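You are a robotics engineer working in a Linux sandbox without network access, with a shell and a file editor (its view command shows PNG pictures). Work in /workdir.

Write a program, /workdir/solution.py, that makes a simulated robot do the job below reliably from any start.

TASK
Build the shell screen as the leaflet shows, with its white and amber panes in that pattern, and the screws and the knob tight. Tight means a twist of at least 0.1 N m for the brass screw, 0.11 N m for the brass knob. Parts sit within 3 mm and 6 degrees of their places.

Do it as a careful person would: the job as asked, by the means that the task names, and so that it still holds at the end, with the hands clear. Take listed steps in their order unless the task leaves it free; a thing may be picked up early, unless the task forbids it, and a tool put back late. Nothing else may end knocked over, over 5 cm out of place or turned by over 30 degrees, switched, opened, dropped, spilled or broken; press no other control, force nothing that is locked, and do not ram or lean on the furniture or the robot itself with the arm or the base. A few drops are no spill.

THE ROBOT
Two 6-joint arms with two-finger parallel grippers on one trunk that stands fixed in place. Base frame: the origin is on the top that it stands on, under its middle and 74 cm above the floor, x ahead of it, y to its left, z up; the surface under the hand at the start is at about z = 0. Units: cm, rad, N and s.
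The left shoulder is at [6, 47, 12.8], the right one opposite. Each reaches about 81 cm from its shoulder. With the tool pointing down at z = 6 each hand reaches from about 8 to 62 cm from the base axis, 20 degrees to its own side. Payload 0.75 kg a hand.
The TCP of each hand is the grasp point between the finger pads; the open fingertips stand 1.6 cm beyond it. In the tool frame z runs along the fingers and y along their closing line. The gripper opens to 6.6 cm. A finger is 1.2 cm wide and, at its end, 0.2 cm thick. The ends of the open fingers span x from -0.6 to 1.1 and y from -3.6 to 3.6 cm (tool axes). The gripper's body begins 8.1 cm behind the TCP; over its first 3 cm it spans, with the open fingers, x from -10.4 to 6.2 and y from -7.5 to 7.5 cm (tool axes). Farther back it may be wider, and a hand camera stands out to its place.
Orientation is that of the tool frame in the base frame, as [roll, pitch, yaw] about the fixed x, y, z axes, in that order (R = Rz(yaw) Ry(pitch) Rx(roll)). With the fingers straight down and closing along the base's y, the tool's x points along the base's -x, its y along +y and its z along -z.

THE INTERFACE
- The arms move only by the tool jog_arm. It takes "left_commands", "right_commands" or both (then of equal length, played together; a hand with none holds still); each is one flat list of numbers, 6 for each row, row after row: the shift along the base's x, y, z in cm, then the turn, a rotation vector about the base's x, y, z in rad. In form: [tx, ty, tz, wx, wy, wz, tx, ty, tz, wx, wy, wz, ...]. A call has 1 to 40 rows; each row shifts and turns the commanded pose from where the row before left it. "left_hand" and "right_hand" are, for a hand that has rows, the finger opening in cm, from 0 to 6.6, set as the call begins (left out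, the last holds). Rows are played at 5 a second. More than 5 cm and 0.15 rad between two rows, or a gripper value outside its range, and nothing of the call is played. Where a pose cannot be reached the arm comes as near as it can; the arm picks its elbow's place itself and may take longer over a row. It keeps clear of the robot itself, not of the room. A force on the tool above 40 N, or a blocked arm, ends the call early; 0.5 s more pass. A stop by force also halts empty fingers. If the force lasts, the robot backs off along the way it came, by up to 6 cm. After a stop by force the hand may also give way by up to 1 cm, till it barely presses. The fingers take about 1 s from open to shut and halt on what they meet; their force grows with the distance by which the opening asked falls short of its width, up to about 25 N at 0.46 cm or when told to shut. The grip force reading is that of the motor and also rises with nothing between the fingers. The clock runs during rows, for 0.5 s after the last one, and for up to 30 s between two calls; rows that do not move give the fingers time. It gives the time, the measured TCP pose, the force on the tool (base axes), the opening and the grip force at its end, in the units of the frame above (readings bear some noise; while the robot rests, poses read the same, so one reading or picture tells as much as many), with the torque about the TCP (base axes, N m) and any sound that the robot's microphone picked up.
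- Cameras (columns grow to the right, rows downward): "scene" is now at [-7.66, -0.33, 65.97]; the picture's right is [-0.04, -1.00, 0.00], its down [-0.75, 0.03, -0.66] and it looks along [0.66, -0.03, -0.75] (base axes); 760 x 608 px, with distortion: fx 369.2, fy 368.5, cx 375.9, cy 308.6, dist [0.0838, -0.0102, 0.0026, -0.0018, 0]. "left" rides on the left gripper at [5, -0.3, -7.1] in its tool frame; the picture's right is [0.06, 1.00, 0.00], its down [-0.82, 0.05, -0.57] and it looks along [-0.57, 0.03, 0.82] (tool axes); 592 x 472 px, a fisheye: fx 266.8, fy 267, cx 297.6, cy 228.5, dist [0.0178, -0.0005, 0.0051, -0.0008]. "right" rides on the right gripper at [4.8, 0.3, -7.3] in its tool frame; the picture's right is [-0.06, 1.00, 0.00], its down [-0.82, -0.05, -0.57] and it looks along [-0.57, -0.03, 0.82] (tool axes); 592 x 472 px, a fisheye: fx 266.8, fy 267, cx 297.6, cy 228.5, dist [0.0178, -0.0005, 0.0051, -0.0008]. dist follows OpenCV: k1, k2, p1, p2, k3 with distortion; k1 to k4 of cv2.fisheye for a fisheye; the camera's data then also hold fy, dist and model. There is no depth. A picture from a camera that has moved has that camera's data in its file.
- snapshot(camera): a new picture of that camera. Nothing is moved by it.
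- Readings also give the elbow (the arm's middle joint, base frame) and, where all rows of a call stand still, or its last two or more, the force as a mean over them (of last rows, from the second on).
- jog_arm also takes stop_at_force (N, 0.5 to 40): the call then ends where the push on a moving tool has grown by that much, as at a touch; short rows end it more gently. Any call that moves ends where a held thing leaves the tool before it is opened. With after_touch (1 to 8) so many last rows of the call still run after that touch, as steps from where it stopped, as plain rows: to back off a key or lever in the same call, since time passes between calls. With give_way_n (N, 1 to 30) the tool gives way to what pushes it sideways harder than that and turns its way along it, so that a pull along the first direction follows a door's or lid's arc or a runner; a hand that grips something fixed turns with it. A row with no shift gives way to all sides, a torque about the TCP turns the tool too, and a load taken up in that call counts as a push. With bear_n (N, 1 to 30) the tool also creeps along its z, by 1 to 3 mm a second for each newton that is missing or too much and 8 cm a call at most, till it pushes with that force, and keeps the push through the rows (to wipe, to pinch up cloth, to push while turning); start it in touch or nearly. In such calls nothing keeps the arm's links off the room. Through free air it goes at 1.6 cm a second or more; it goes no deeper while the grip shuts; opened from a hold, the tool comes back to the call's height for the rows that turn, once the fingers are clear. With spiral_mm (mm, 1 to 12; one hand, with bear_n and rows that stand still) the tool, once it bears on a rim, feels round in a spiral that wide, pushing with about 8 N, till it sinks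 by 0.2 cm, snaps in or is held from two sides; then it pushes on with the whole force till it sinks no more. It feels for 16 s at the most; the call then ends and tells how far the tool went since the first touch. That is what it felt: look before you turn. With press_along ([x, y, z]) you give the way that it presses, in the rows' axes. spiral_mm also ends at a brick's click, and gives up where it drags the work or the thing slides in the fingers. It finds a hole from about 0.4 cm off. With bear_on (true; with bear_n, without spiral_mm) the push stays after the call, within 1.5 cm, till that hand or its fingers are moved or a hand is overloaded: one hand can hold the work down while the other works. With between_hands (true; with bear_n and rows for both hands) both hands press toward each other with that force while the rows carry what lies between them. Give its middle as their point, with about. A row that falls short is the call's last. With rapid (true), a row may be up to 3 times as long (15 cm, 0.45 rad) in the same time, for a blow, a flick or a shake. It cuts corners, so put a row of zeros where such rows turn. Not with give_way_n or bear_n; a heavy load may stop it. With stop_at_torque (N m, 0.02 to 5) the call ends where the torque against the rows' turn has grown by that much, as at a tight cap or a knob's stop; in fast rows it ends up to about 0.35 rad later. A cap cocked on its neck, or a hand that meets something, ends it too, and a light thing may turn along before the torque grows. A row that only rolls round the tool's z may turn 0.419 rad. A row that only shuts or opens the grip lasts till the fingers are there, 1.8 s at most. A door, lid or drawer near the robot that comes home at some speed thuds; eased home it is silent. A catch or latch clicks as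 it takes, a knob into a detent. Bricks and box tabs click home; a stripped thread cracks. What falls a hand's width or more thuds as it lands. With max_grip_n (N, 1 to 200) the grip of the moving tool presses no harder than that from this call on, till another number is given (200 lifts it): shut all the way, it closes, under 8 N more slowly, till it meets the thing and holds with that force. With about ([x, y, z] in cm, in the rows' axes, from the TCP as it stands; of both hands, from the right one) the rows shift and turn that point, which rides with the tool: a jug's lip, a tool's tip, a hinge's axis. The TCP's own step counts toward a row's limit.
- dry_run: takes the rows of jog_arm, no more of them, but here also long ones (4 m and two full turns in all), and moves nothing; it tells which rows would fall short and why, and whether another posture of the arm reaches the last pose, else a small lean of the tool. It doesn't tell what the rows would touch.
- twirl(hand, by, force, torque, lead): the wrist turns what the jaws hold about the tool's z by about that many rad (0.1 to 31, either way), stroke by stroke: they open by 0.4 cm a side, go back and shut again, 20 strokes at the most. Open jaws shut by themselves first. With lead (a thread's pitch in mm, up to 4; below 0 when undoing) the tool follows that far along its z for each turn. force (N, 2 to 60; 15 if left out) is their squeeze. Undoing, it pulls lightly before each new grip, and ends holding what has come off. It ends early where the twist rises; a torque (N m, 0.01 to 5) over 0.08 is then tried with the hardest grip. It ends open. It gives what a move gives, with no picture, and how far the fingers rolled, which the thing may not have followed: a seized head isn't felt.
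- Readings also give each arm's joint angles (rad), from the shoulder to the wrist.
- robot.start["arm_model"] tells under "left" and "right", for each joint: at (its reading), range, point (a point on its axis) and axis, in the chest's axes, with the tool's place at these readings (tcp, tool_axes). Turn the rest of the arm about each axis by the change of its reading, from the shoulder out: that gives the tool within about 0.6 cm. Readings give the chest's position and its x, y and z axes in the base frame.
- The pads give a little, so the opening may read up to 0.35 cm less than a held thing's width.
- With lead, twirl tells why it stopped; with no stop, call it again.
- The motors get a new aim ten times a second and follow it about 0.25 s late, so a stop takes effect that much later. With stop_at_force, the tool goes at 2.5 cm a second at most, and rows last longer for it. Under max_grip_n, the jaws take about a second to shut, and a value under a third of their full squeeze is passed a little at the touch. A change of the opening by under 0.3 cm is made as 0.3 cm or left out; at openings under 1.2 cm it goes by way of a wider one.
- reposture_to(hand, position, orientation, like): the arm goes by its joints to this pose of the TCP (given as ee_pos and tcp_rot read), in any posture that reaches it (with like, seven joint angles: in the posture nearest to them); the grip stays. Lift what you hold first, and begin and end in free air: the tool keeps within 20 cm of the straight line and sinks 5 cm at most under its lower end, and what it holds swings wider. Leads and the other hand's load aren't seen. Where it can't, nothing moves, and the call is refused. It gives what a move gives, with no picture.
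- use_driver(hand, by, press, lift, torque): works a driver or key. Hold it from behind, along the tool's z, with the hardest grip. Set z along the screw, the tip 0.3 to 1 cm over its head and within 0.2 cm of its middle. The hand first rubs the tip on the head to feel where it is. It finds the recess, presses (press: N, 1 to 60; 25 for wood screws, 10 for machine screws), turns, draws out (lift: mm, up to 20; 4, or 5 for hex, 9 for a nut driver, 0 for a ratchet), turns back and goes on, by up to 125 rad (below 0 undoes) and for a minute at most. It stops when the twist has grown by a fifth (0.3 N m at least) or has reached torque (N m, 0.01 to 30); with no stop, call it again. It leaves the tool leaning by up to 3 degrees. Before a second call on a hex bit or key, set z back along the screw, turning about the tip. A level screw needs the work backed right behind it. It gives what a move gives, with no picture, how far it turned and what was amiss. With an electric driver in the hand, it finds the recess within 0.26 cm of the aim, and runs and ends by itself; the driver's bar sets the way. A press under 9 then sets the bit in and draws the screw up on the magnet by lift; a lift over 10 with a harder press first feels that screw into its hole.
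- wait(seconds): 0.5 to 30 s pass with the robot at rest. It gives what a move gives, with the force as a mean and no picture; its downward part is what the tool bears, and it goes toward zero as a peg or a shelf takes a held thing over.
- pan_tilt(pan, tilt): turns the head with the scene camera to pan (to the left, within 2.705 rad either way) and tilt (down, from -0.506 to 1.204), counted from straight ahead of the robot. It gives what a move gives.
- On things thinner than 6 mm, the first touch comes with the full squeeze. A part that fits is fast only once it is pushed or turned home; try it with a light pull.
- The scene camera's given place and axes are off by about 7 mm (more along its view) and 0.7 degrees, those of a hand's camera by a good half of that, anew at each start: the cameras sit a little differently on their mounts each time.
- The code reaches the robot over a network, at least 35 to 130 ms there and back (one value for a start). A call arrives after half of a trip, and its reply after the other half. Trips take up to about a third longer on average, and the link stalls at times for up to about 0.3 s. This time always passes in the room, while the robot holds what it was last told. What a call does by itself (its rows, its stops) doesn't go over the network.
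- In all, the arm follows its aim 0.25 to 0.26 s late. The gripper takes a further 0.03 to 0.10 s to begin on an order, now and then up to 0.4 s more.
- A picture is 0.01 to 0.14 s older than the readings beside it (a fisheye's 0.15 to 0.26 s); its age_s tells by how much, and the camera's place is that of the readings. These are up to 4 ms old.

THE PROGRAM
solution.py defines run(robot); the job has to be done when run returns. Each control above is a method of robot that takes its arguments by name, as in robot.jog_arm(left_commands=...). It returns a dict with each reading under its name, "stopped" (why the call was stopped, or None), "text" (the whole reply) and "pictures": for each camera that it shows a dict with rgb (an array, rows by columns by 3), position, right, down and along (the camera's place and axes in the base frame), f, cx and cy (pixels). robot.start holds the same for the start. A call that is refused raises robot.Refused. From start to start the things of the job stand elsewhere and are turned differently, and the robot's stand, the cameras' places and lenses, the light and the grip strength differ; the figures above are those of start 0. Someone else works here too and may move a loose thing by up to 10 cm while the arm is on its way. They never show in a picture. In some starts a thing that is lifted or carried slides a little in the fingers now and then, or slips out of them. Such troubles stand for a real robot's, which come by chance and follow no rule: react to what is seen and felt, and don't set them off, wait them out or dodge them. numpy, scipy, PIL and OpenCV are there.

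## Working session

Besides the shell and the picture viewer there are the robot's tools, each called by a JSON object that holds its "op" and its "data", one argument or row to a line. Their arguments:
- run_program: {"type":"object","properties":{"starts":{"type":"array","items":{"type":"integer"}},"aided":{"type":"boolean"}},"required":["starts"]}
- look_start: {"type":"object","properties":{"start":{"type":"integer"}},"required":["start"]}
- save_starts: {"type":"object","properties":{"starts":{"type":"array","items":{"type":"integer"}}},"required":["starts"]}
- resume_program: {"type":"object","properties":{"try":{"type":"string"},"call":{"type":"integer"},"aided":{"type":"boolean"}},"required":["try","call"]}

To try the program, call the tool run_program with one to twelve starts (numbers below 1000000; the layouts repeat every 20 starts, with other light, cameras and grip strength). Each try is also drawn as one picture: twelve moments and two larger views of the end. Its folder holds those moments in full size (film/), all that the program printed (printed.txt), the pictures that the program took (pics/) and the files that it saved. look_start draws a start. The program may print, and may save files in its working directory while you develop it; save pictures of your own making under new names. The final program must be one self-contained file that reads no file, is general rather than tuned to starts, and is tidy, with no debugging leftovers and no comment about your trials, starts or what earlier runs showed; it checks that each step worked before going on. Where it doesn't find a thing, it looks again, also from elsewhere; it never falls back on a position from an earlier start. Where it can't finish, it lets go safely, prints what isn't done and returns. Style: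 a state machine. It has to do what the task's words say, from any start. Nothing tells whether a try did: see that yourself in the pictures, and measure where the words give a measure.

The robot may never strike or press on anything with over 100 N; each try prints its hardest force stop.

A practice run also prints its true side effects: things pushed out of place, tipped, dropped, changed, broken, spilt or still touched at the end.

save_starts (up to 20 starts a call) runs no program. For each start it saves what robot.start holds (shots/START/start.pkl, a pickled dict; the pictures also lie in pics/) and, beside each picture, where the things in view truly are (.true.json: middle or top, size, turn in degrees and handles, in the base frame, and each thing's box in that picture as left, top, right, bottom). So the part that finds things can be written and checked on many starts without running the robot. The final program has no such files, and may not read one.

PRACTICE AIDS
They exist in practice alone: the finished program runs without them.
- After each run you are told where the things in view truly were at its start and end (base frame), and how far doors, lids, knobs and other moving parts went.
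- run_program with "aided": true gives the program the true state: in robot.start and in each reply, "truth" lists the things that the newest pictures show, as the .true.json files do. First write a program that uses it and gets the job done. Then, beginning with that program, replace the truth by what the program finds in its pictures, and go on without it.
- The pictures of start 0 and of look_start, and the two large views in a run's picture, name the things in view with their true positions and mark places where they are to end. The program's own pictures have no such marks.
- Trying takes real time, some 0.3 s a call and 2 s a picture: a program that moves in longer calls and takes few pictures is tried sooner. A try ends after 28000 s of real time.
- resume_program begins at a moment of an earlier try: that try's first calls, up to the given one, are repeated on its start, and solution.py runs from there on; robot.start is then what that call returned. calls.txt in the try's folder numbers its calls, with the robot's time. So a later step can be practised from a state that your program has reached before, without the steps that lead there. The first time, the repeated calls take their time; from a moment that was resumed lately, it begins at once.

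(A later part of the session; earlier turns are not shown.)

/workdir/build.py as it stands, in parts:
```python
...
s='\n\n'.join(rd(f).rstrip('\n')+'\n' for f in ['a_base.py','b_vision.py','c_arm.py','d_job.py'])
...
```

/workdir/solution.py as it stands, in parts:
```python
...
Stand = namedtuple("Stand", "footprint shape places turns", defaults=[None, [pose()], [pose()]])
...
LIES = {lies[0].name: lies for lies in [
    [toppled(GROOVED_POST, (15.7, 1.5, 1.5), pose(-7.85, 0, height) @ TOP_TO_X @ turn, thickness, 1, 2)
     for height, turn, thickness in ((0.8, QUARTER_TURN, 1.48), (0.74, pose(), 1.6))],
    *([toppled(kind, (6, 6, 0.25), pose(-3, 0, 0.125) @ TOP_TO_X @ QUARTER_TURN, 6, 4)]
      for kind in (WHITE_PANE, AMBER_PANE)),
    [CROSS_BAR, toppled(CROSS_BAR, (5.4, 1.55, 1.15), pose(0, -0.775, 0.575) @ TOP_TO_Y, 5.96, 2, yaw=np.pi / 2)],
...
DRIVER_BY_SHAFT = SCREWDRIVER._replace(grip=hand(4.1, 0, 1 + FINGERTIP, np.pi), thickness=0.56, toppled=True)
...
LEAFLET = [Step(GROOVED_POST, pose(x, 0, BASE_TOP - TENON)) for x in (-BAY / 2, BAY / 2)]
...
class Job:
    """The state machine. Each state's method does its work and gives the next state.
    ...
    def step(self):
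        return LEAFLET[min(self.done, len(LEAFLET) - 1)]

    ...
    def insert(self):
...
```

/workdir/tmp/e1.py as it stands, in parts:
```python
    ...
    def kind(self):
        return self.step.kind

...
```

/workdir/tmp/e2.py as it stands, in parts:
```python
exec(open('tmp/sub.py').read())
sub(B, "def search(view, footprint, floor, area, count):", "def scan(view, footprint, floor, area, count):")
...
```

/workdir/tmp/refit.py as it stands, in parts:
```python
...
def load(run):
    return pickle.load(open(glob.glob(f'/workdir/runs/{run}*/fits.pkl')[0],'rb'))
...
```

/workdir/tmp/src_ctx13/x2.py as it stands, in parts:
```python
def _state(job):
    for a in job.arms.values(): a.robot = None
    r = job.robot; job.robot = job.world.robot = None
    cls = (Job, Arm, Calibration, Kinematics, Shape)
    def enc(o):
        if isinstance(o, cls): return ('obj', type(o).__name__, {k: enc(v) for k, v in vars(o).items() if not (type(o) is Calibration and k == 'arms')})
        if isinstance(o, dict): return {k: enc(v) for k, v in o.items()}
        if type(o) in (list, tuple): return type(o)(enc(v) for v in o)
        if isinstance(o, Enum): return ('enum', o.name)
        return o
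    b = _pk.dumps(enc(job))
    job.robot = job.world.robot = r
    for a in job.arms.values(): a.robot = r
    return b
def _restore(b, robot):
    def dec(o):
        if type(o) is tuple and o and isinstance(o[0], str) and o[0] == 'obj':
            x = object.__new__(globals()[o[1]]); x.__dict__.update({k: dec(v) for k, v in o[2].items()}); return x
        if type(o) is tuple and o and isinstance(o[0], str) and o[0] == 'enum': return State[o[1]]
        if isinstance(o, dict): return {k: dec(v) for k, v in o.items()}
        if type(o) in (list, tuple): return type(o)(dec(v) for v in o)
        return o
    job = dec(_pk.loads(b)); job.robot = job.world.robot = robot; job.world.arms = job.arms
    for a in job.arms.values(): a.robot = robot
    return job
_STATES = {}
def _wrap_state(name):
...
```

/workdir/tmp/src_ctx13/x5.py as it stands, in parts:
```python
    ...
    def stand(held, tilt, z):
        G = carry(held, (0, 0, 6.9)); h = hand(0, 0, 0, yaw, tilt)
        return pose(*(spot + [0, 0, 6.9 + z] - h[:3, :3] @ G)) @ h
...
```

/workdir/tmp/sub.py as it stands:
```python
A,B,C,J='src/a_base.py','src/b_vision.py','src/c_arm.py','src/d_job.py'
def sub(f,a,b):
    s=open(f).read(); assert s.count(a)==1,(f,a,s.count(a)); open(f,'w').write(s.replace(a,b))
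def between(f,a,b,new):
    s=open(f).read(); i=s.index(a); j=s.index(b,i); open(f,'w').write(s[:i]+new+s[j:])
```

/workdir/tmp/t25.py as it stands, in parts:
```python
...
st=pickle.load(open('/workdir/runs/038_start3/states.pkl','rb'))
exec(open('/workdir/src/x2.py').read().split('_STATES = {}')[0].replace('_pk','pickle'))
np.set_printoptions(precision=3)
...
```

{"op": "run_program", "data": {
  "starts": [0,3],
  "aided": true
}}

```text
start 0: the program ran to its end; ended at 0 s after 0 calls; force stops 0; side effects: none; picture: runs/041_start0/film.png
truly, at the start (base frame, cm): screen frame middle [34.3, 2.7, 8.4], turned -4.0 degrees; white pane middle [24.2, 33.4, 3.4], turned -100.0 degrees; amber pane middle [36.1, 31.3, 3.4], turned -100.0 degrees; white pane middle [28.2, 32.7, 3.4], turned -100.0 degrees; amber pane middle [40.0, 30.6, 3.4], turned -100.0 degrees; white pane middle [32.1, 32.0, 3.4], turned -100.0 degrees; amber pane middle [43.9, 29.9, 3.4], turned -100.0 degrees; grooved post middle [26.2, 21.9, 8.3], turned -100.0 degrees; grooved post middle [38.0, 19.8, 8.3], turned -100.0 degrees; cross bar middle [35.1, -28.7, 1.2], turned -94.0 degrees; cross bar middle [30.3, -28.1, 1.2], turned -103.0 degrees; cross bar middle [25.6, -27.4, 1.2], turned -96.0 degrees; top rail middle [34.0, -21.7, 1.9], turned -8.0 degrees; brass screw middle [41.7, -35.8, 1.4], turned -98.0 degrees; brass screw middle [41.3, -39.3, 1.4], turned -98.0 degrees; brass knob middle [42.0, -29.6, 1.8], turned -98.0 degrees
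truly, at the end (base frame, cm): screen frame middle [34.3, 2.7, 8.4], turned -4.0 degrees; white pane middle [24.2, 33.4, 3.4], turned -100.0 degrees; amber pane middle [36.1, 31.3, 3.4], turned -100.0 degrees; white pane middle [28.2, 32.7, 3.4], turned -100.0 degrees; amber pane middle [40.0, 30.6, 3.4], turned -100.0 degrees; white pane middle [32.1, 32.0, 3.4], turned -100.0 degrees; amber pane middle [43.9, 29.9, 3.4], turned -100.0 degrees; grooved post middle [26.2, 21.9, 8.3], turned -100.0 degrees; grooved post middle [38.0, 19.8, 8.3], turned -100.0 degrees; cross bar middle [35.1, -28.7, 1.2], turned -94.0 degrees; cross bar middle [30.3, -28.1, 1.2], turned -103.0 degrees; cross bar middle [25.6, -27.4, 1.2], turned -96.0 degrees; top rail middle [34.0, -21.7, 1.9], turned -8.0 degrees; brass screw middle [41.7, -35.8, 1.4], turned -98.0 degrees; brass screw middle [41.3, -39.3, 1.4], turned -98.0 degrees; brass knob middle [42.0, -29.6, 1.8], turned -98.0 degrees
Traceback (most recent call last):
  File "solution.py", line 1020, in run
    state = getattr(self, state.name.lower())()
  File "solution.py", line 1829, in g
    _STATES[_N[0]] = (name, _state(job))
                            ~~~~~~^^^^^
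  File "solution.py", line 1809, in _state
    b = _pk.dumps(enc(job))
_pickle.PicklingError: Can't pickle <class '<run_path>.Kind'>: import of module '<run_path>' failed

During handling of the above exception, another exception occurred:

Traceback (most recent call last):
  File "solution.py", line 1843, in run
    else: Job(robot).run()
          ~~~~~~~~~~~~~~^^
  File "solution.py", line 1021, in run
    except (Trouble, self.robot.Refused) as trouble:
                     ^^^^^^^^^^^^^^^^^^
AttributeError: 'NoneType' object has no attribute 'Refused'
calls 0 real 0

start 3: the program ran to its end; ended at 0 s after 0 calls; force stops 0; side effects: none; picture: runs/041_start3/film.png
truly, at the start (base frame, cm): screen frame middle [32.9, -2.7, 8.4], turned 91.0 degrees; white pane middle [22.3, 29.7, 3.4], turned -87.0 degrees; amber pane middle [34.2, 30.4, 3.4], turned -87.0 degrees; white pane middle [26.2, 29.9, 3.4], turned -87.0 degrees; amber pane middle [38.2, 30.6, 3.4], turned -87.0 degrees; white pane middle [30.2, 30.1, 3.4], turned -87.0 degrees; amber pane middle [42.2, 30.8, 3.4], turned -87.0 degrees; grooved post middle [26.9, 18.9, 8.3], turned -87.0 degrees; grooved post middle [38.9, 19.6, 8.3], turned -87.0 degrees; cross bar middle [34.6, -29.5, 1.2], turned -90.0 degrees; cross bar middle [29.8, -29.2, 1.2], turned -99.0 degrees; cross bar middle [25.0, -28.8, 1.2], turned -92.0 degrees; top rail middle [33.1, -22.6, 1.9], turned -4.0 degrees; brass screw middle [41.6, -36.2, 1.4], turned -94.0 degrees; brass screw middle [41.4, -39.7, 1.4], turned -94.0 degrees; brass knob middle [41.6, -30.0, 1.8], turned -94.0 degrees
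truly, at the end (base frame, cm): screen frame middle [32.9, -2.7, 8.4], turned 91.0 degrees; white pane middle [22.3, 29.7, 3.4], turned -87.0 degrees; amber pane middle [34.2, 30.4, 3.4], turned -87.0 degrees; white pane middle [26.2, 29.9, 3.4], turned -87.0 degrees; amber pane middle [38.2, 30.6, 3.4], turned -87.0 degrees; white pane middle [30.2, 30.1, 3.4], turned -87.0 degrees; amber pane middle [42.2, 30.8, 3.4], turned -87.0 degrees; grooved post middle [26.9, 18.9, 8.3], turned -87.0 degrees; grooved post middle [38.9, 19.6, 8.3], turned -87.0 degrees; cross bar middle [34.6, -29.5, 1.2], turned -90.0 degrees; cross bar middle [29.8, -29.2, 1.2], turned -99.0 degrees; cross bar middle [25.0, -28.8, 1.2], turned -92.0 degrees; top rail middle [33.1, -22.6, 1.9], turned -4.0 degrees; brass screw middle [41.6, -36.2, 1.4], turned -94.0 degrees; brass screw middle [41.4, -39.7, 1.4], turned -94.0 degrees; brass knob middle [41.6, -30.0, 1.8], turned -94.0 degrees
Traceback (most recent call last):
  File "solution.py", line 1020, in run
    state = getattr(self, state.name.lower())()
  File "solution.py", line 1829, in g
    _STATES[_N[0]] = (name, _state(job))
                            ~~~~~~^^^^^
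  File "solution.py", line 1809, in _state
    b = _pk.dumps(enc(job))
_pickle.PicklingError: Can't pickle <class '<run_path>.Kind'>: import of module '<run_path>' failed

During handling of the above exception, another exception occurred:

Traceback (most recent call last):
  File "solution.py", line 1843, in run
    else: Job(robot).run()
          ~~~~~~~~~~~~~~^^
  File "solution.py", line 1021, in run
    except (Trouble, self.robot.Refused) as trouble:
                     ^^^^^^^^^^^^^^^^^^
AttributeError: 'NoneType' object has no attribute 'Refused'
calls 0 real 0
```

```bash
cd /workdir; python3 - <<'E'
exec(open('tmp/sub.py').read())
X='src/x2.py'
sub(X,"        if isinstance(o, dict): return {k: enc(v) for k, v in o.items()}\n","""        if isinstance(o, Kind):
            pool = _pool(o.name)
            return ('kind', o.name, next(i for i, k in enumerate(pool) if k.grip is o.grip), o.side, [k.stand is o.stand for k in pool].count(True) == 0, o is job.step.kind)
        if isinstance(o, dict): return {k: enc(v) for k, v in o.items()}
""")
sub(X,"        if isinstance(o, dict): return {k: dec(v) for k, v in o.items()}\n","""        if type(o) is tuple and o and isinstance(o[0], str) and o[0] == 'kind':
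            k = _pool(o[1])[o[2]]
            return k if o[5] else k._replace(side=o[3], stand=Stand(k.stand.footprint) if o[4] else k.stand)
        if isinstance(o, dict): return {k: dec(v) for k, v in o.items()}
""")
sub(X,"    for a in job.arms.values(): a.robot = robot\n    return job","    for a in job.arms.values(): a.robot = robot\n    if not hasattr(job, 'kind'): job.kind, job.lean = job.step.kind, np.eye(4)\n    return job")
sub(X,"def _state(job):","def _pool(name): return [next(s.kind for s in LEAFLET if s.kind.name == name), *LIES[name], DRIVER_BY_SHAFT]\ndef _state(job):")
E
./build.py -x ../tmp/x9a.py; python3 - <<'E'
import sys,pickle,numpy as np
sys.path.insert(0,'/workdir')
import solution as S
st=pickle.load(open('/workdir/shots/0/start.pkl','rb'))
class R: start=st
j=S.Job(R); b=S._state(j); k=S._restore(b,R); print(k.kind is k.step.kind)
j.kind=S.LIES['post'][1]._replace(side='right',stand=S.Stand(S.LIES['post'][1].stand.footprint)); k=S._restore(S._state(j),R); print(k.kind.thickness,k.kind.side,len(k.kind.stand.turns))
E
```

```text
True
1.6 right 1
```

{"op": "run_program", "data": {
  "starts": [0,3],
  "aided": true
}}

```text
start 0: the program ran to its end; ended at 654 s after 294 calls; force stops 0; side effects: none; picture: runs/042_start0/film.png
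truly, at the start (base frame, cm): screen frame middle [34.3, 2.7, 8.4], turned -4.0 degrees; white pane middle [24.2, 33.4, 3.4], turned -100.0 degrees; amber pane middle [36.1, 31.3, 3.4], turned -100.0 degrees; white pane middle [28.2, 32.7, 3.4], turned -100.0 degrees; amber pane middle [40.0, 30.6, 3.4], turned -100.0 degrees; white pane middle [32.1, 32.0, 3.4], turned -100.0 degrees; amber pane middle [43.9, 29.9, 3.4], turned -100.0 degrees; grooved post middle [26.2, 21.9, 8.3], turned -100.0 degrees; grooved post middle [38.0, 19.8, 8.3], turned -100.0 degrees; cross bar middle [35.1, -28.7, 1.2], turned -94.0 degrees; cross bar middle [30.3, -28.1, 1.2], turned -103.0 degrees; cross bar middle [25.6, -27.4, 1.2], turned -96.0 degrees; top rail middle [34.0, -21.7, 1.9], turned -8.0 degrees; brass screw middle [41.7, -35.8, 1.4], turned -98.0 degrees; brass screw middle [41.3, -39.3, 1.4], turned -98.0 degrees; brass knob middle [42.0, -29.6, 1.8], turned -98.0 degrees
truly, at the end (base frame, cm): screen frame middle [23.4, 2.8, 8.4], turned 16.0 degrees; white pane middle [18.0, 13.8, 0.1], turned -7.0 degrees; amber pane middle [35.4, 31.5, 3.4], turned -100.0 degrees; white pane middle [16.9, 0.9, 6.0], turned 16.0 degrees; amber pane middle [23.4, 2.7, 6.0], turned 14.0 degrees; white pane middle [31.5, 32.2, 3.4], turned -100.0 degrees; amber pane middle [15.1, 16.0, 0.9], turned 25.0 degrees; grooved post middle [29.4, 4.4, 10.6], turned -74.0 degrees; grooved post middle [20.1, 1.9, 8.9], turned 16.0 degrees; cross bar middle [35.1, -28.7, 1.2], turned -94.0 degrees; cross bar middle [30.3, -28.1, 1.2], turned -103.0 degrees; cross bar middle [25.6, -27.4, 1.2], turned -96.0 degrees; top rail middle [34.0, -21.7, 1.9], turned -8.0 degrees; brass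 screw middle [41.7, -35.8, 1.4], turned -98.0 degrees; brass screw middle [41.3, -39.3, 1.4], turned -98.0 degrees; brass knob middle [42.0, -29.6, 1.8], turned -98.0 degrees
0.0,-0.0,15.5) moved [-0.02 -0.00 -0.00|0.0 0.0 0.1] sd [0.01 0.02 0.02|0.1 0.1 0.1]
   #279 fit 1 score 0.87 at (23.63,2.91,17.52|-1.0,-1.1,15.6) moved [0.24 -0.02 0.02|-0.3 -1.0 -0.1] sd [0.15 0.06 0.09|0.5 1.5 0.2]
   #280 fit 1 score 0.17 at (23.65,2.92,17.51|-1.0,-1.5,15.6) moved [0.02 -0.00 -0.01|-0.0 -0.4 0.0] sd [0.10 0.06 0.06|0.5 1.2 0.3]
   #280 find_held held (0.02,-0.02,-6.39|-0.2,-1.2,-0.2) 
   #280 sight_both foot 0.19 -0.05 0.72 rot [-1.   -1.14  0.11] held [-0.02 -0.02  6.39] 
   #285 aim [0 0] calls 11 foot -0.06 -0.00 0.49 rot [-0.56 -0.86 -0.26] held [-0.02 -0.02  6.39] 
   #286 dip 1.19 (23.57,2.56,21.71|1.9,0.4,15.5) F [6.6, -14.1, 7.5]
   #287 fit 24 score 0.85 at (23.44,2.81,-0.03|-0.0,-0.0,15.6) moved [-0.02 -0.11 -0.03|-0.1 -0.0 0.1] sd [0.03 0.01 0.02|0.0 0.1 0.1]
   #288 fit 24 score 0.69 at (23.43,2.91,0.01|0.1,-0.0,15.5) moved [0.02 0.04 0.02|0.0 0.0 -0.0] sd [0.01 0.02 0.02|0.1 0.1 0.1]
   #287 fit 1 score 0.81 at (23.49,2.78,15.33|1.9,-1.5,15.1) moved [-0.01 0.01 -0.01|0.1 -0.8 -0.1] sd [0.12 0.06 0.09|0.6 1.2 0.2]
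   #288 fit 1 score 0.18 at (23.50,2.79,15.37|1.9,-1.6,15.1) moved [0.01 0.00 0.05|0.0 -0.1 0.0] sd [0.10 0.06 0.07|0.6 1.0 0.3]
   #288 find_held held (0.01,-0.01,-6.40|-0.1,-1.9,-0.3) 
   #288 sight_both foot 0.04 -0.10 -1.47 rot [ 1.83 -1.54 -0.41] held [-0.01 -0.01  6.4 ] 
   #289 left -> (23.63,2.92,13.19|0.1,1.9,15.9) err [-0.12 -0.06 -0.74|0.7 0.4 -0.1] F [-3.1, 4.8, -3.7] w 0.13 T
   #290 grip (1.75,) w 1.72 force 0.1
   #291 left -> (23.51,2.86,21.00|0.9,2.2,15.8) err [0.07 -0.01 -0.91|1.1 0.3 0.3] F [4.2, -8.7, 3.4] w 1.72 
== #291 t=647 CHECK step 3 amber pane frame (23.43,2.87,-0.01|0.0,-0.0,15.6)
   #292 left -> (22.00,31.00,26.00|0.0,-0.0,-34.4) err [0.10 0.03 -0.04|0.4 -0.7 -0.2] F [1.7, -2.8, 4.4] w 1.72 
   #293 right -> (27.72,-12.55,14.92|-0.0,-37.3,105.6) err [0.28 0.17 -0.09|0.1 -0.4 -0.2] F [0.6, 2.4, -1.4] w 6.49 
   #294 fit 24 score 0.65 at (23.45,2.81,0.03|0.0,-0.1,15.4) moved [0.00 -0.07 0.04|0.0 -0.1 -0.2] sd [0.01 0.02 0.02|0.1 0.1 0.1]
   #294 fit 1 score 0.89 at (23.41,2.79,2.93|0.0,-0.2,15.4) moved [0.00 0.00 0.01|0.0 -0.2 0.0] sd [0.10 0.05 0.06|0.6 1.0 0.6]
Not done: fit the white pane, fit the cross bar, fit the cross bar, fit the cross bar, fit the amber pane, fit the white pane, fit the amber pane, fit the top rail, fit the screw, fit the screw, tighten a screw with the screwdriver, tighten a screw with the screwdriver, put back the screwdriver, fit the knob
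calls 294 real 706

start 3: the program ran to its end; ended at 323 s after 138 calls; force stops 1, the hardest at 45 N; side effects: none; picture: runs/042_start3/film.png
truly, at the start (base frame, cm): screen frame middle [32.9, -2.7, 8.4], turned 91.0 degrees; white pane middle [22.3, 29.7, 3.4], turned -87.0 degrees; amber pane middle [34.2, 30.4, 3.4], turned -87.0 degrees; white pane middle [26.2, 29.9, 3.4], turned -87.0 degrees; amber pane middle [38.2, 30.6, 3.4], turned -87.0 degrees; white pane middle [30.2, 30.1, 3.4], turned -87.0 degrees; amber pane middle [42.2, 30.8, 3.4], turned -87.0 degrees; grooved post middle [26.9, 18.9, 8.3], turned -87.0 degrees; grooved post middle [38.9, 19.6, 8.3], turned -87.0 degrees; cross bar middle [34.6, -29.5, 1.2], turned -90.0 degrees; cross bar middle [29.8, -29.2, 1.2], turned -99.0 degrees; cross bar middle [25.0, -28.8, 1.2], turned -92.0 degrees; top rail middle [33.1, -22.6, 1.9], turned -4.0 degrees; brass screw middle [41.6, -36.2, 1.4], turned -94.0 degrees; brass screw middle [41.4, -39.7, 1.4], turned -94.0 degrees; brass knob middle [41.6, -30.0, 1.8], turned -94.0 degrees
truly, at the end (base frame, cm): screen frame middle [22.8, -2.9, 8.4], turned 164.0 degrees; white pane middle [22.3, 29.7, 3.4], turned -87.0 degrees; amber pane middle [34.2, 30.4, 3.4], turned -87.0 degrees; white pane middle [26.2, 29.9, 3.4], turned -87.0 degrees; amber pane middle [38.2, 30.6, 3.4], turned -87.0 degrees; white pane middle [30.2, 30.1, 3.4], turned -87.0 degrees; amber pane middle [42.2, 30.8, 3.4], turned -87.0 degrees; grooved post middle [26.9, 18.9, 8.3], turned -87.0 degrees; grooved post middle [38.9, 19.6, 8.3], turned -87.0 degrees; cross bar middle [1.2, -25.7, 0.8], turned -180.0 degrees; cross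 bar middle [29.9, -29.0, 1.2], turned -99.0 degrees; cross bar middle [11.7, -18.1, 0.6], turned -140.0 degrees; top rail middle [33.2, -22.5, 1.9], turned -4.0 degrees; brass screw middle [4.6, -25.5, 1.0], turned -110.0 degrees; brass screw middle [15.8, -19.1, 0.4], turned -111.0 degrees; brass knob middle [7.7, -25.6, 1.4], turned -119.0 degrees
 [-0.19 -0.05 0.03|-0.1 -0.3 -0.1] F [-4.1, -2.8, -7.6] w 2.55 
== #120 t=277 PARK step 2 knob frame (22.92,-2.78,0.00|0.0,-0.0,-15.9)
== #120 t=277 FIND step 2 knob frame (22.92,-2.78,0.00|0.0,-0.0,-15.9)
   #122 right -> (41.82,-29.97,8.51|0.0,-0.0,25.6) err [0.14 0.05 0.15|-0.0 -0.4 -0.2] F [2.5, 1.2, 0.6] w 5.54 
   #123 fit 1 score 0.77 at (41.82,-29.88,0.25|0.0,-0.0,-68.7) moved [-0.09 0.14 -0.16|0.0 -0.0 -2.4] sd [0.02 0.05 0.11|0.4 0.4 5.0]
== #123 t=282 GRASP step 2 knob frame (22.92,-2.78,0.00|0.0,-0.0,-15.9)
   #124 right -> (41.91,-29.84,5.35|0.0,-0.0,25.3) err [0.22 0.12 -0.07|-0.1 -0.2 0.2] F [7.1, 3.3, 1.7] w 4.54 
   #125 fit 1 score 0.81 at (41.77,-29.88,0.20|0.1,-0.0,-67.2) moved [-0.02 -0.05 -0.06|0.1 -0.0 1.6] sd [0.02 0.03 0.06|0.4 0.4 3.9]
   #126 right -> (41.86,-29.84,3.10|0.0,-0.0,25.8) err [0.07 0.06 0.03|0.1 -0.2 -0.1] F [-1.0, -0.9, -0.9] w 4.54 
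   #127 right -> (41.86,-29.84,2.30|0.0,-0.0,25.8) err [0.05 -0.03 0.05|0.1 -0.0 -0.0] F [3.3, 1.7, -0.5] w 4.54 
   #128 grip (0, 200) w 2.52 force 32.8
   #129 right -> (41.88,-29.87,6.34|0.0,-0.0,25.8) err [-0.19 -0.09 -0.29|-0.2 0.4 -0.0] F [5.6, 3.2, -1.3] w 2.52 
   #130 fit KNOB score 0.74 at (41.64,-30.03,3.85|-0.0,-0.2,25.7) moved [0.02 -0.00 -0.07|-0.0 -0.6 0.0] sd [0.03 0.02 0.06|0.8 1.5 0.6]
   #130 find_held held (-0.11,-0.00,-2.22|-0.0,-0.6,0.0) 
   #131 jog_arm STOP stopped in row 32 (right hand): the force on the tool passed its limit at 45 N (the readings are from after th 
   #131 right -> (13.11,-23.79,5.20|71.6,0.0,28.6) err [0.27 0.19 0.84|1.3 -1.3 0.5] F [-1.9, -1.2, 9.1] w 2.52 
CARRY: the right arm was stopped: stopped in row 32 (right hand): the force on the tool passed its limit at 45 N (the readings are from after the stop); the commanded pose is now the measured one
== #131 t=300 RECOVER step 2 knob frame (22.92,-2.78,0.00|0.0,-0.0,-15.9)
   #132 grip (6.6,) w 6.47 force 0.1
   #133 grip (0,) w 2.52 force 33.0
   #134 right -> (15.00,-20.00,22.82|-0.0,-0.0,0.0) err [-0.36 -0.08 -0.10|0.0 0.3 -1.0] F [0.0, 1.6, -1.9] w 2.52 
== #135 t=310 PARK step 2 knob frame (22.93,-2.78,0.00|0.0,-0.0,-15.9)
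   #136 right -> (8.00,-26.00,2.82|-0.0,-0.0,0.0) err [-0.05 0.33 -0.06|0.3 0.1 0.4] F [-1.7, 0.3, -2.0] w 2.52 
   #137 grip (4.0600000000000005,) w 4.03 force 0.0
   #138 right -> (22.00,-31.00,26.00|0.0,-0.0,34.4) err [0.12 -0.18 0.11|-0.1 -0.2 -0.2] F [1.0, 1.4, 0.7] w 4.03 
== #138 t=323 FINISH step 3 knob frame (22.93,-2.78,0.00|0.0,-0.0,-15.9)
calls 138 real 307
```

```bash
cd /workdir; grep -n "^==\|DROPPED\|^[A-Z_]*:\|heard" runs/042_start0/printed.txt | cut -c1-200 | head -60; echo; grep -n "^==\|DROPPED\|^[A-Z_]*:\|heard" runs/042_start3/printed.txt | cut -c1-200 | head -40
```

```text
1:== #0 t=0 CALIBRATE step 0 post frame (0.00,0.00,0.00|0.0,0.0,0.0)
29:== #28 t=62 PARK step 0 post frame (34.58,2.90,0.00|-0.0,-0.0,-3.8)
51:== #49 t=114 FIND step 0 post frame (23.05,3.08,0.00|-0.0,-0.0,16.0)
69:== #52 t=122 GRASP step 0 post frame (23.05,3.08,0.00|-0.0,-0.0,16.0)
96:   DROPPED post [([22.7, 14.5, 3.0], 43.0, 84), ([38.0, 19.8, 8.3], -100.0, 0)]
97:CARRY: dev drop
98:== #63 t=147 RECOVER step 0 post frame (23.05,3.08,0.00|-0.0,-0.0,16.0)
103:== #68 t=159 PARK step 0 post frame (23.02,3.15,0.00|-0.0,0.0,16.0)
104:== #68 t=159 FIND step 0 post frame (23.02,3.15,0.00|-0.0,0.0,16.0)
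122:== #71 t=169 GRASP step 0 post frame (23.02,3.15,0.00|-0.0,0.0,16.0)
146:== #78 t=182 CARRY step 0 post frame (23.02,3.15,0.00|-0.0,0.0,16.0)
156:== #83 t=196 INSERT step 0 post frame (23.03,3.07,0.02|-0.0,0.0,15.9)
175:== #95 t=214 CHECK step 0 post frame (23.03,3.05,0.02|-0.1,0.0,15.8)
180:== #98 t=221 PARK step 1 post frame (22.98,3.09,0.02|-0.1,0.0,16.0)
181:== #98 t=221 FIND step 1 post frame (22.98,3.09,0.02|-0.1,0.0,16.0)
401:== #105 t=241 SEARCH step 1 post frame (22.98,3.09,0.02|-0.1,0.0,16.0)
437:== #125 t=299 GRASP step 1 post frame (23.22,-2.96,0.01|0.0,-0.0,-16.2)
450:== #136 t=317 PARK step 1 post frame (23.22,-2.96,0.01|0.0,-0.0,-16.2)
451:== #136 t=317 HAND_OVER step 1 post frame (23.22,-2.96,0.01|0.0,-0.0,-16.2)
469:HAND_OVER: the post is not as it was in the fingers
470:== #151 t=354 RECOVER step 1 post frame (23.22,-2.96,0.01|0.0,-0.0,-16.2)
473:== #154 t=358 PARK step 1 post frame (23.23,-2.96,0.00|-0.0,-0.0,-16.3)
474:== #154 t=358 CARRY step 1 post frame (23.23,-2.96,0.00|-0.0,-0.0,-16.3)
484:== #159 t=368 INSERT step 1 post frame (23.18,-2.95,0.01|-0.0,0.0,-16.1)
503:== #173 t=389 CHECK step 1 post frame (23.15,-2.94,0.02|-0.0,-0.0,-16.1)
509:== #177 t=401 PARK step 2 white pane frame (23.17,-2.96,0.02|-0.0,-0.0,-16.1)
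520:== #187 t=428 FIND step 2 white pane frame (23.35,2.81,-0.02|-0.0,0.0,15.9)
524:== #190 t=434 GRASP step 2 white pane frame (23.35,2.81,-0.02|-0.0,0.0,15.9)
536:   #200 jog_arm   heard: thud
539:   DROPPED white pane [([18.0, 13.9, 0.1], -7.0, 90), ([28.1, 32.8, 3.4], -100.0, 0), ([32.0, 32.1, 3.4], -100.0, 0)]
540:CARRY: dev drop
541:== #202 t=460 RECOVER step 2 white pane frame (23.35,2.81,-0.02|-0.0,0.0,15.9)
546:== #207 t=472 PARK step 2 white pane frame (23.38,2.90,0.00|-0.0,-0.0,15.5)
547:== #207 t=472 FIND step 2 white pane frame (23.38,2.90,0.00|-0.0,-0.0,15.5)
551:== #210 t=478 GRASP step 2 white pane frame (23.38,2.90,0.00|-0.0,-0.0,15.5)
562:== #218 t=491 CARRY step 2 white pane frame (23.38,2.90,0.00|-0.0,-0.0,15.5)
571:== #222 t=504 INSERT step 2 white pane frame (23.41,2.89,0.00|-0.0,0.0,15.5)
590:== #234 t=526 CHECK step 2 white pane frame (23.41,2.91,0.00|-0.0,0.0,15.5)
595:== #237 t=532 PARK step 3 amber pane frame (23.51,2.88,0.01|-0.0,0.0,15.5)
596:== #237 t=532 FIND step 3 amber pane frame (23.51,2.88,0.01|-0.0,0.0,15.5)
600:== #240 t=539 GRASP step 3 amber pane frame (23.51,2.88,0.01|-0.0,0.0,15.5)
611:   #250 jog_arm   heard: thud
614:   DROPPED amber pane [([35.6, 31.4, 3.4], -100.0, 0), ([39.6, 30.7, 3.4], -100.0, 0), ([15.3, 16.0, 0.9], 24.0, 90)]
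615:CARRY: dev drop
616:== #252 t=566 RECOVER step 3 amber pane frame (23.51,2.88,0.01|-0.0,0.0,15.5)
622:== #258 t=583 PARK step 3 amber pane frame (23.40,2.89,0.00|-0.0,-0.0,15.5)
623:== #258 t=583 FIND step 3 amber pane frame (23.40,2.89,0.00|-0.0,-0.0,15.5)
627:== #261 t=590 GRASP step 3 amber pane frame (23.40,2.89,0.00|-0.0,-0.0,15.5)
639:== #270 t=604 CARRY step 3 amber pane frame (23.40,2.89,0.00|-0.0,-0.0,15.5)
648:== #274 t=618 INSERT step 3 amber pane frame (23.42,2.88,-0.00|0.0,-0.0,15.5)
667:== #291 t=647 CHECK step 3 amber pane frame (23.43,2.87,-0.01|0.0,-0.0,15.6)

1:== #0 t=0 CALIBRATE step 0 cross bar frame (0.00,0.00,0.00|0.0,0.0,0.0)
29:== #28 t=60 PARK step 0 cross bar frame (32.96,-2.41,0.00|-0.0,0.0,-88.4)
51:== #49 t=114 FIND step 0 cross bar frame (22.68,-2.90,-0.01|0.0,0.0,-15.9)
54:== #52 t=119 GRASP step 0 cross bar frame (22.68,-2.90,-0.01|0.0,0.0,-15.9)
67:   DROPPED cross bar [([34.6, -29.5, 1.2], -90.0, 0), ([29.8, -29.2, 1.2], -99.0, 0), ([11.7, -18.1, 0.6], -140.0, 90)]
68:CARRY: dev drop
69:== #64 t=144 RECOVER step 0 cross bar frame (22.68,-2.90,-0.01|0.0,0.0,-15.9)
74:== #69 t=157 PARK step 0 cross bar frame (22.92,-2.78,0.00|0.0,-0.0,-15.9)
75:== #69 t=157 FIND step 0 cross bar frame (22.92,-2.78,0.00|0.0,-0.0,-15.9)
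76:== #69 t=157 SEARCH step 0 cross bar frame (22.92,-2.78,0.00|0.0,-0.0,-15.9)
96:== #75 t=171 GRASP step 0 cross bar frame (22.92,-2.78,0.00|0.0,-0.0,-15.9)
105:== #82 t=182 PARK step 0 cross bar frame (22.92,-2.78,0.00|0.0,-0.0,-15.9)
109:== #86 t=201 PARK step 1 screw frame (22.92,-2.78,0.00|0.0,-0.0,-15.9)
110:== #86 t=201 FIND step 1 screw frame (22.92,-2.78,0.00|0.0,-0.0,-15.9)
114:== #89 t=207 GRASP step 1 screw frame (22.92,-2.78,0.00|0.0,-0.0,-15.9)
128:   DROPPED screw [([41.6, -36.2, 1.4], -94.0, 0), ([15.8, -19.1, 0.4], -111.0, 79)]
129:CARRY: dev drop
130:== #101 t=231 RECOVER step 1 screw frame (22.92,-2.78,0.00|0.0,-0.0,-15.9)
135:== #106 t=242 PARK step 1 screw frame (22.92,-2.78,0.00|0.0,-0.0,-15.9)
136:== #106 t=242 FIND step 1 screw frame (22.92,-2.78,0.00|0.0,-0.0,-15.9)
140:== #109 t=248 GRASP step 1 screw frame (22.92,-2.78,0.00|0.0,-0.0,-15.9)
154:== #120 t=277 PARK step 2 knob frame (22.92,-2.78,0.00|0.0,-0.0,-15.9)
155:== #120 t=277 FIND step 2 knob frame (22.92,-2.78,0.00|0.0,-0.0,-15.9)
158:== #123 t=282 GRASP step 2 knob frame (22.92,-2.78,0.00|0.0,-0.0,-15.9)
169:CARRY: the right arm was stopped: stopped in row 32 (right hand): the force on the tool passed its limit at 45 N (the readings are from after the stop); the commanded pose is now the measured one
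170:== #131 t=300 RECOVER step 2 knob frame (22.92,-2.78,0.00|0.0,-0.0,-15.9)
174:== #135 t=310 PARK step 2 knob frame (22.93,-2.78,0.00|0.0,-0.0,-15.9)
178:== #138 t=323 FINISH step 3 knob frame (22.93,-2.78,0.00|0.0,-0.0,-15.9)
```

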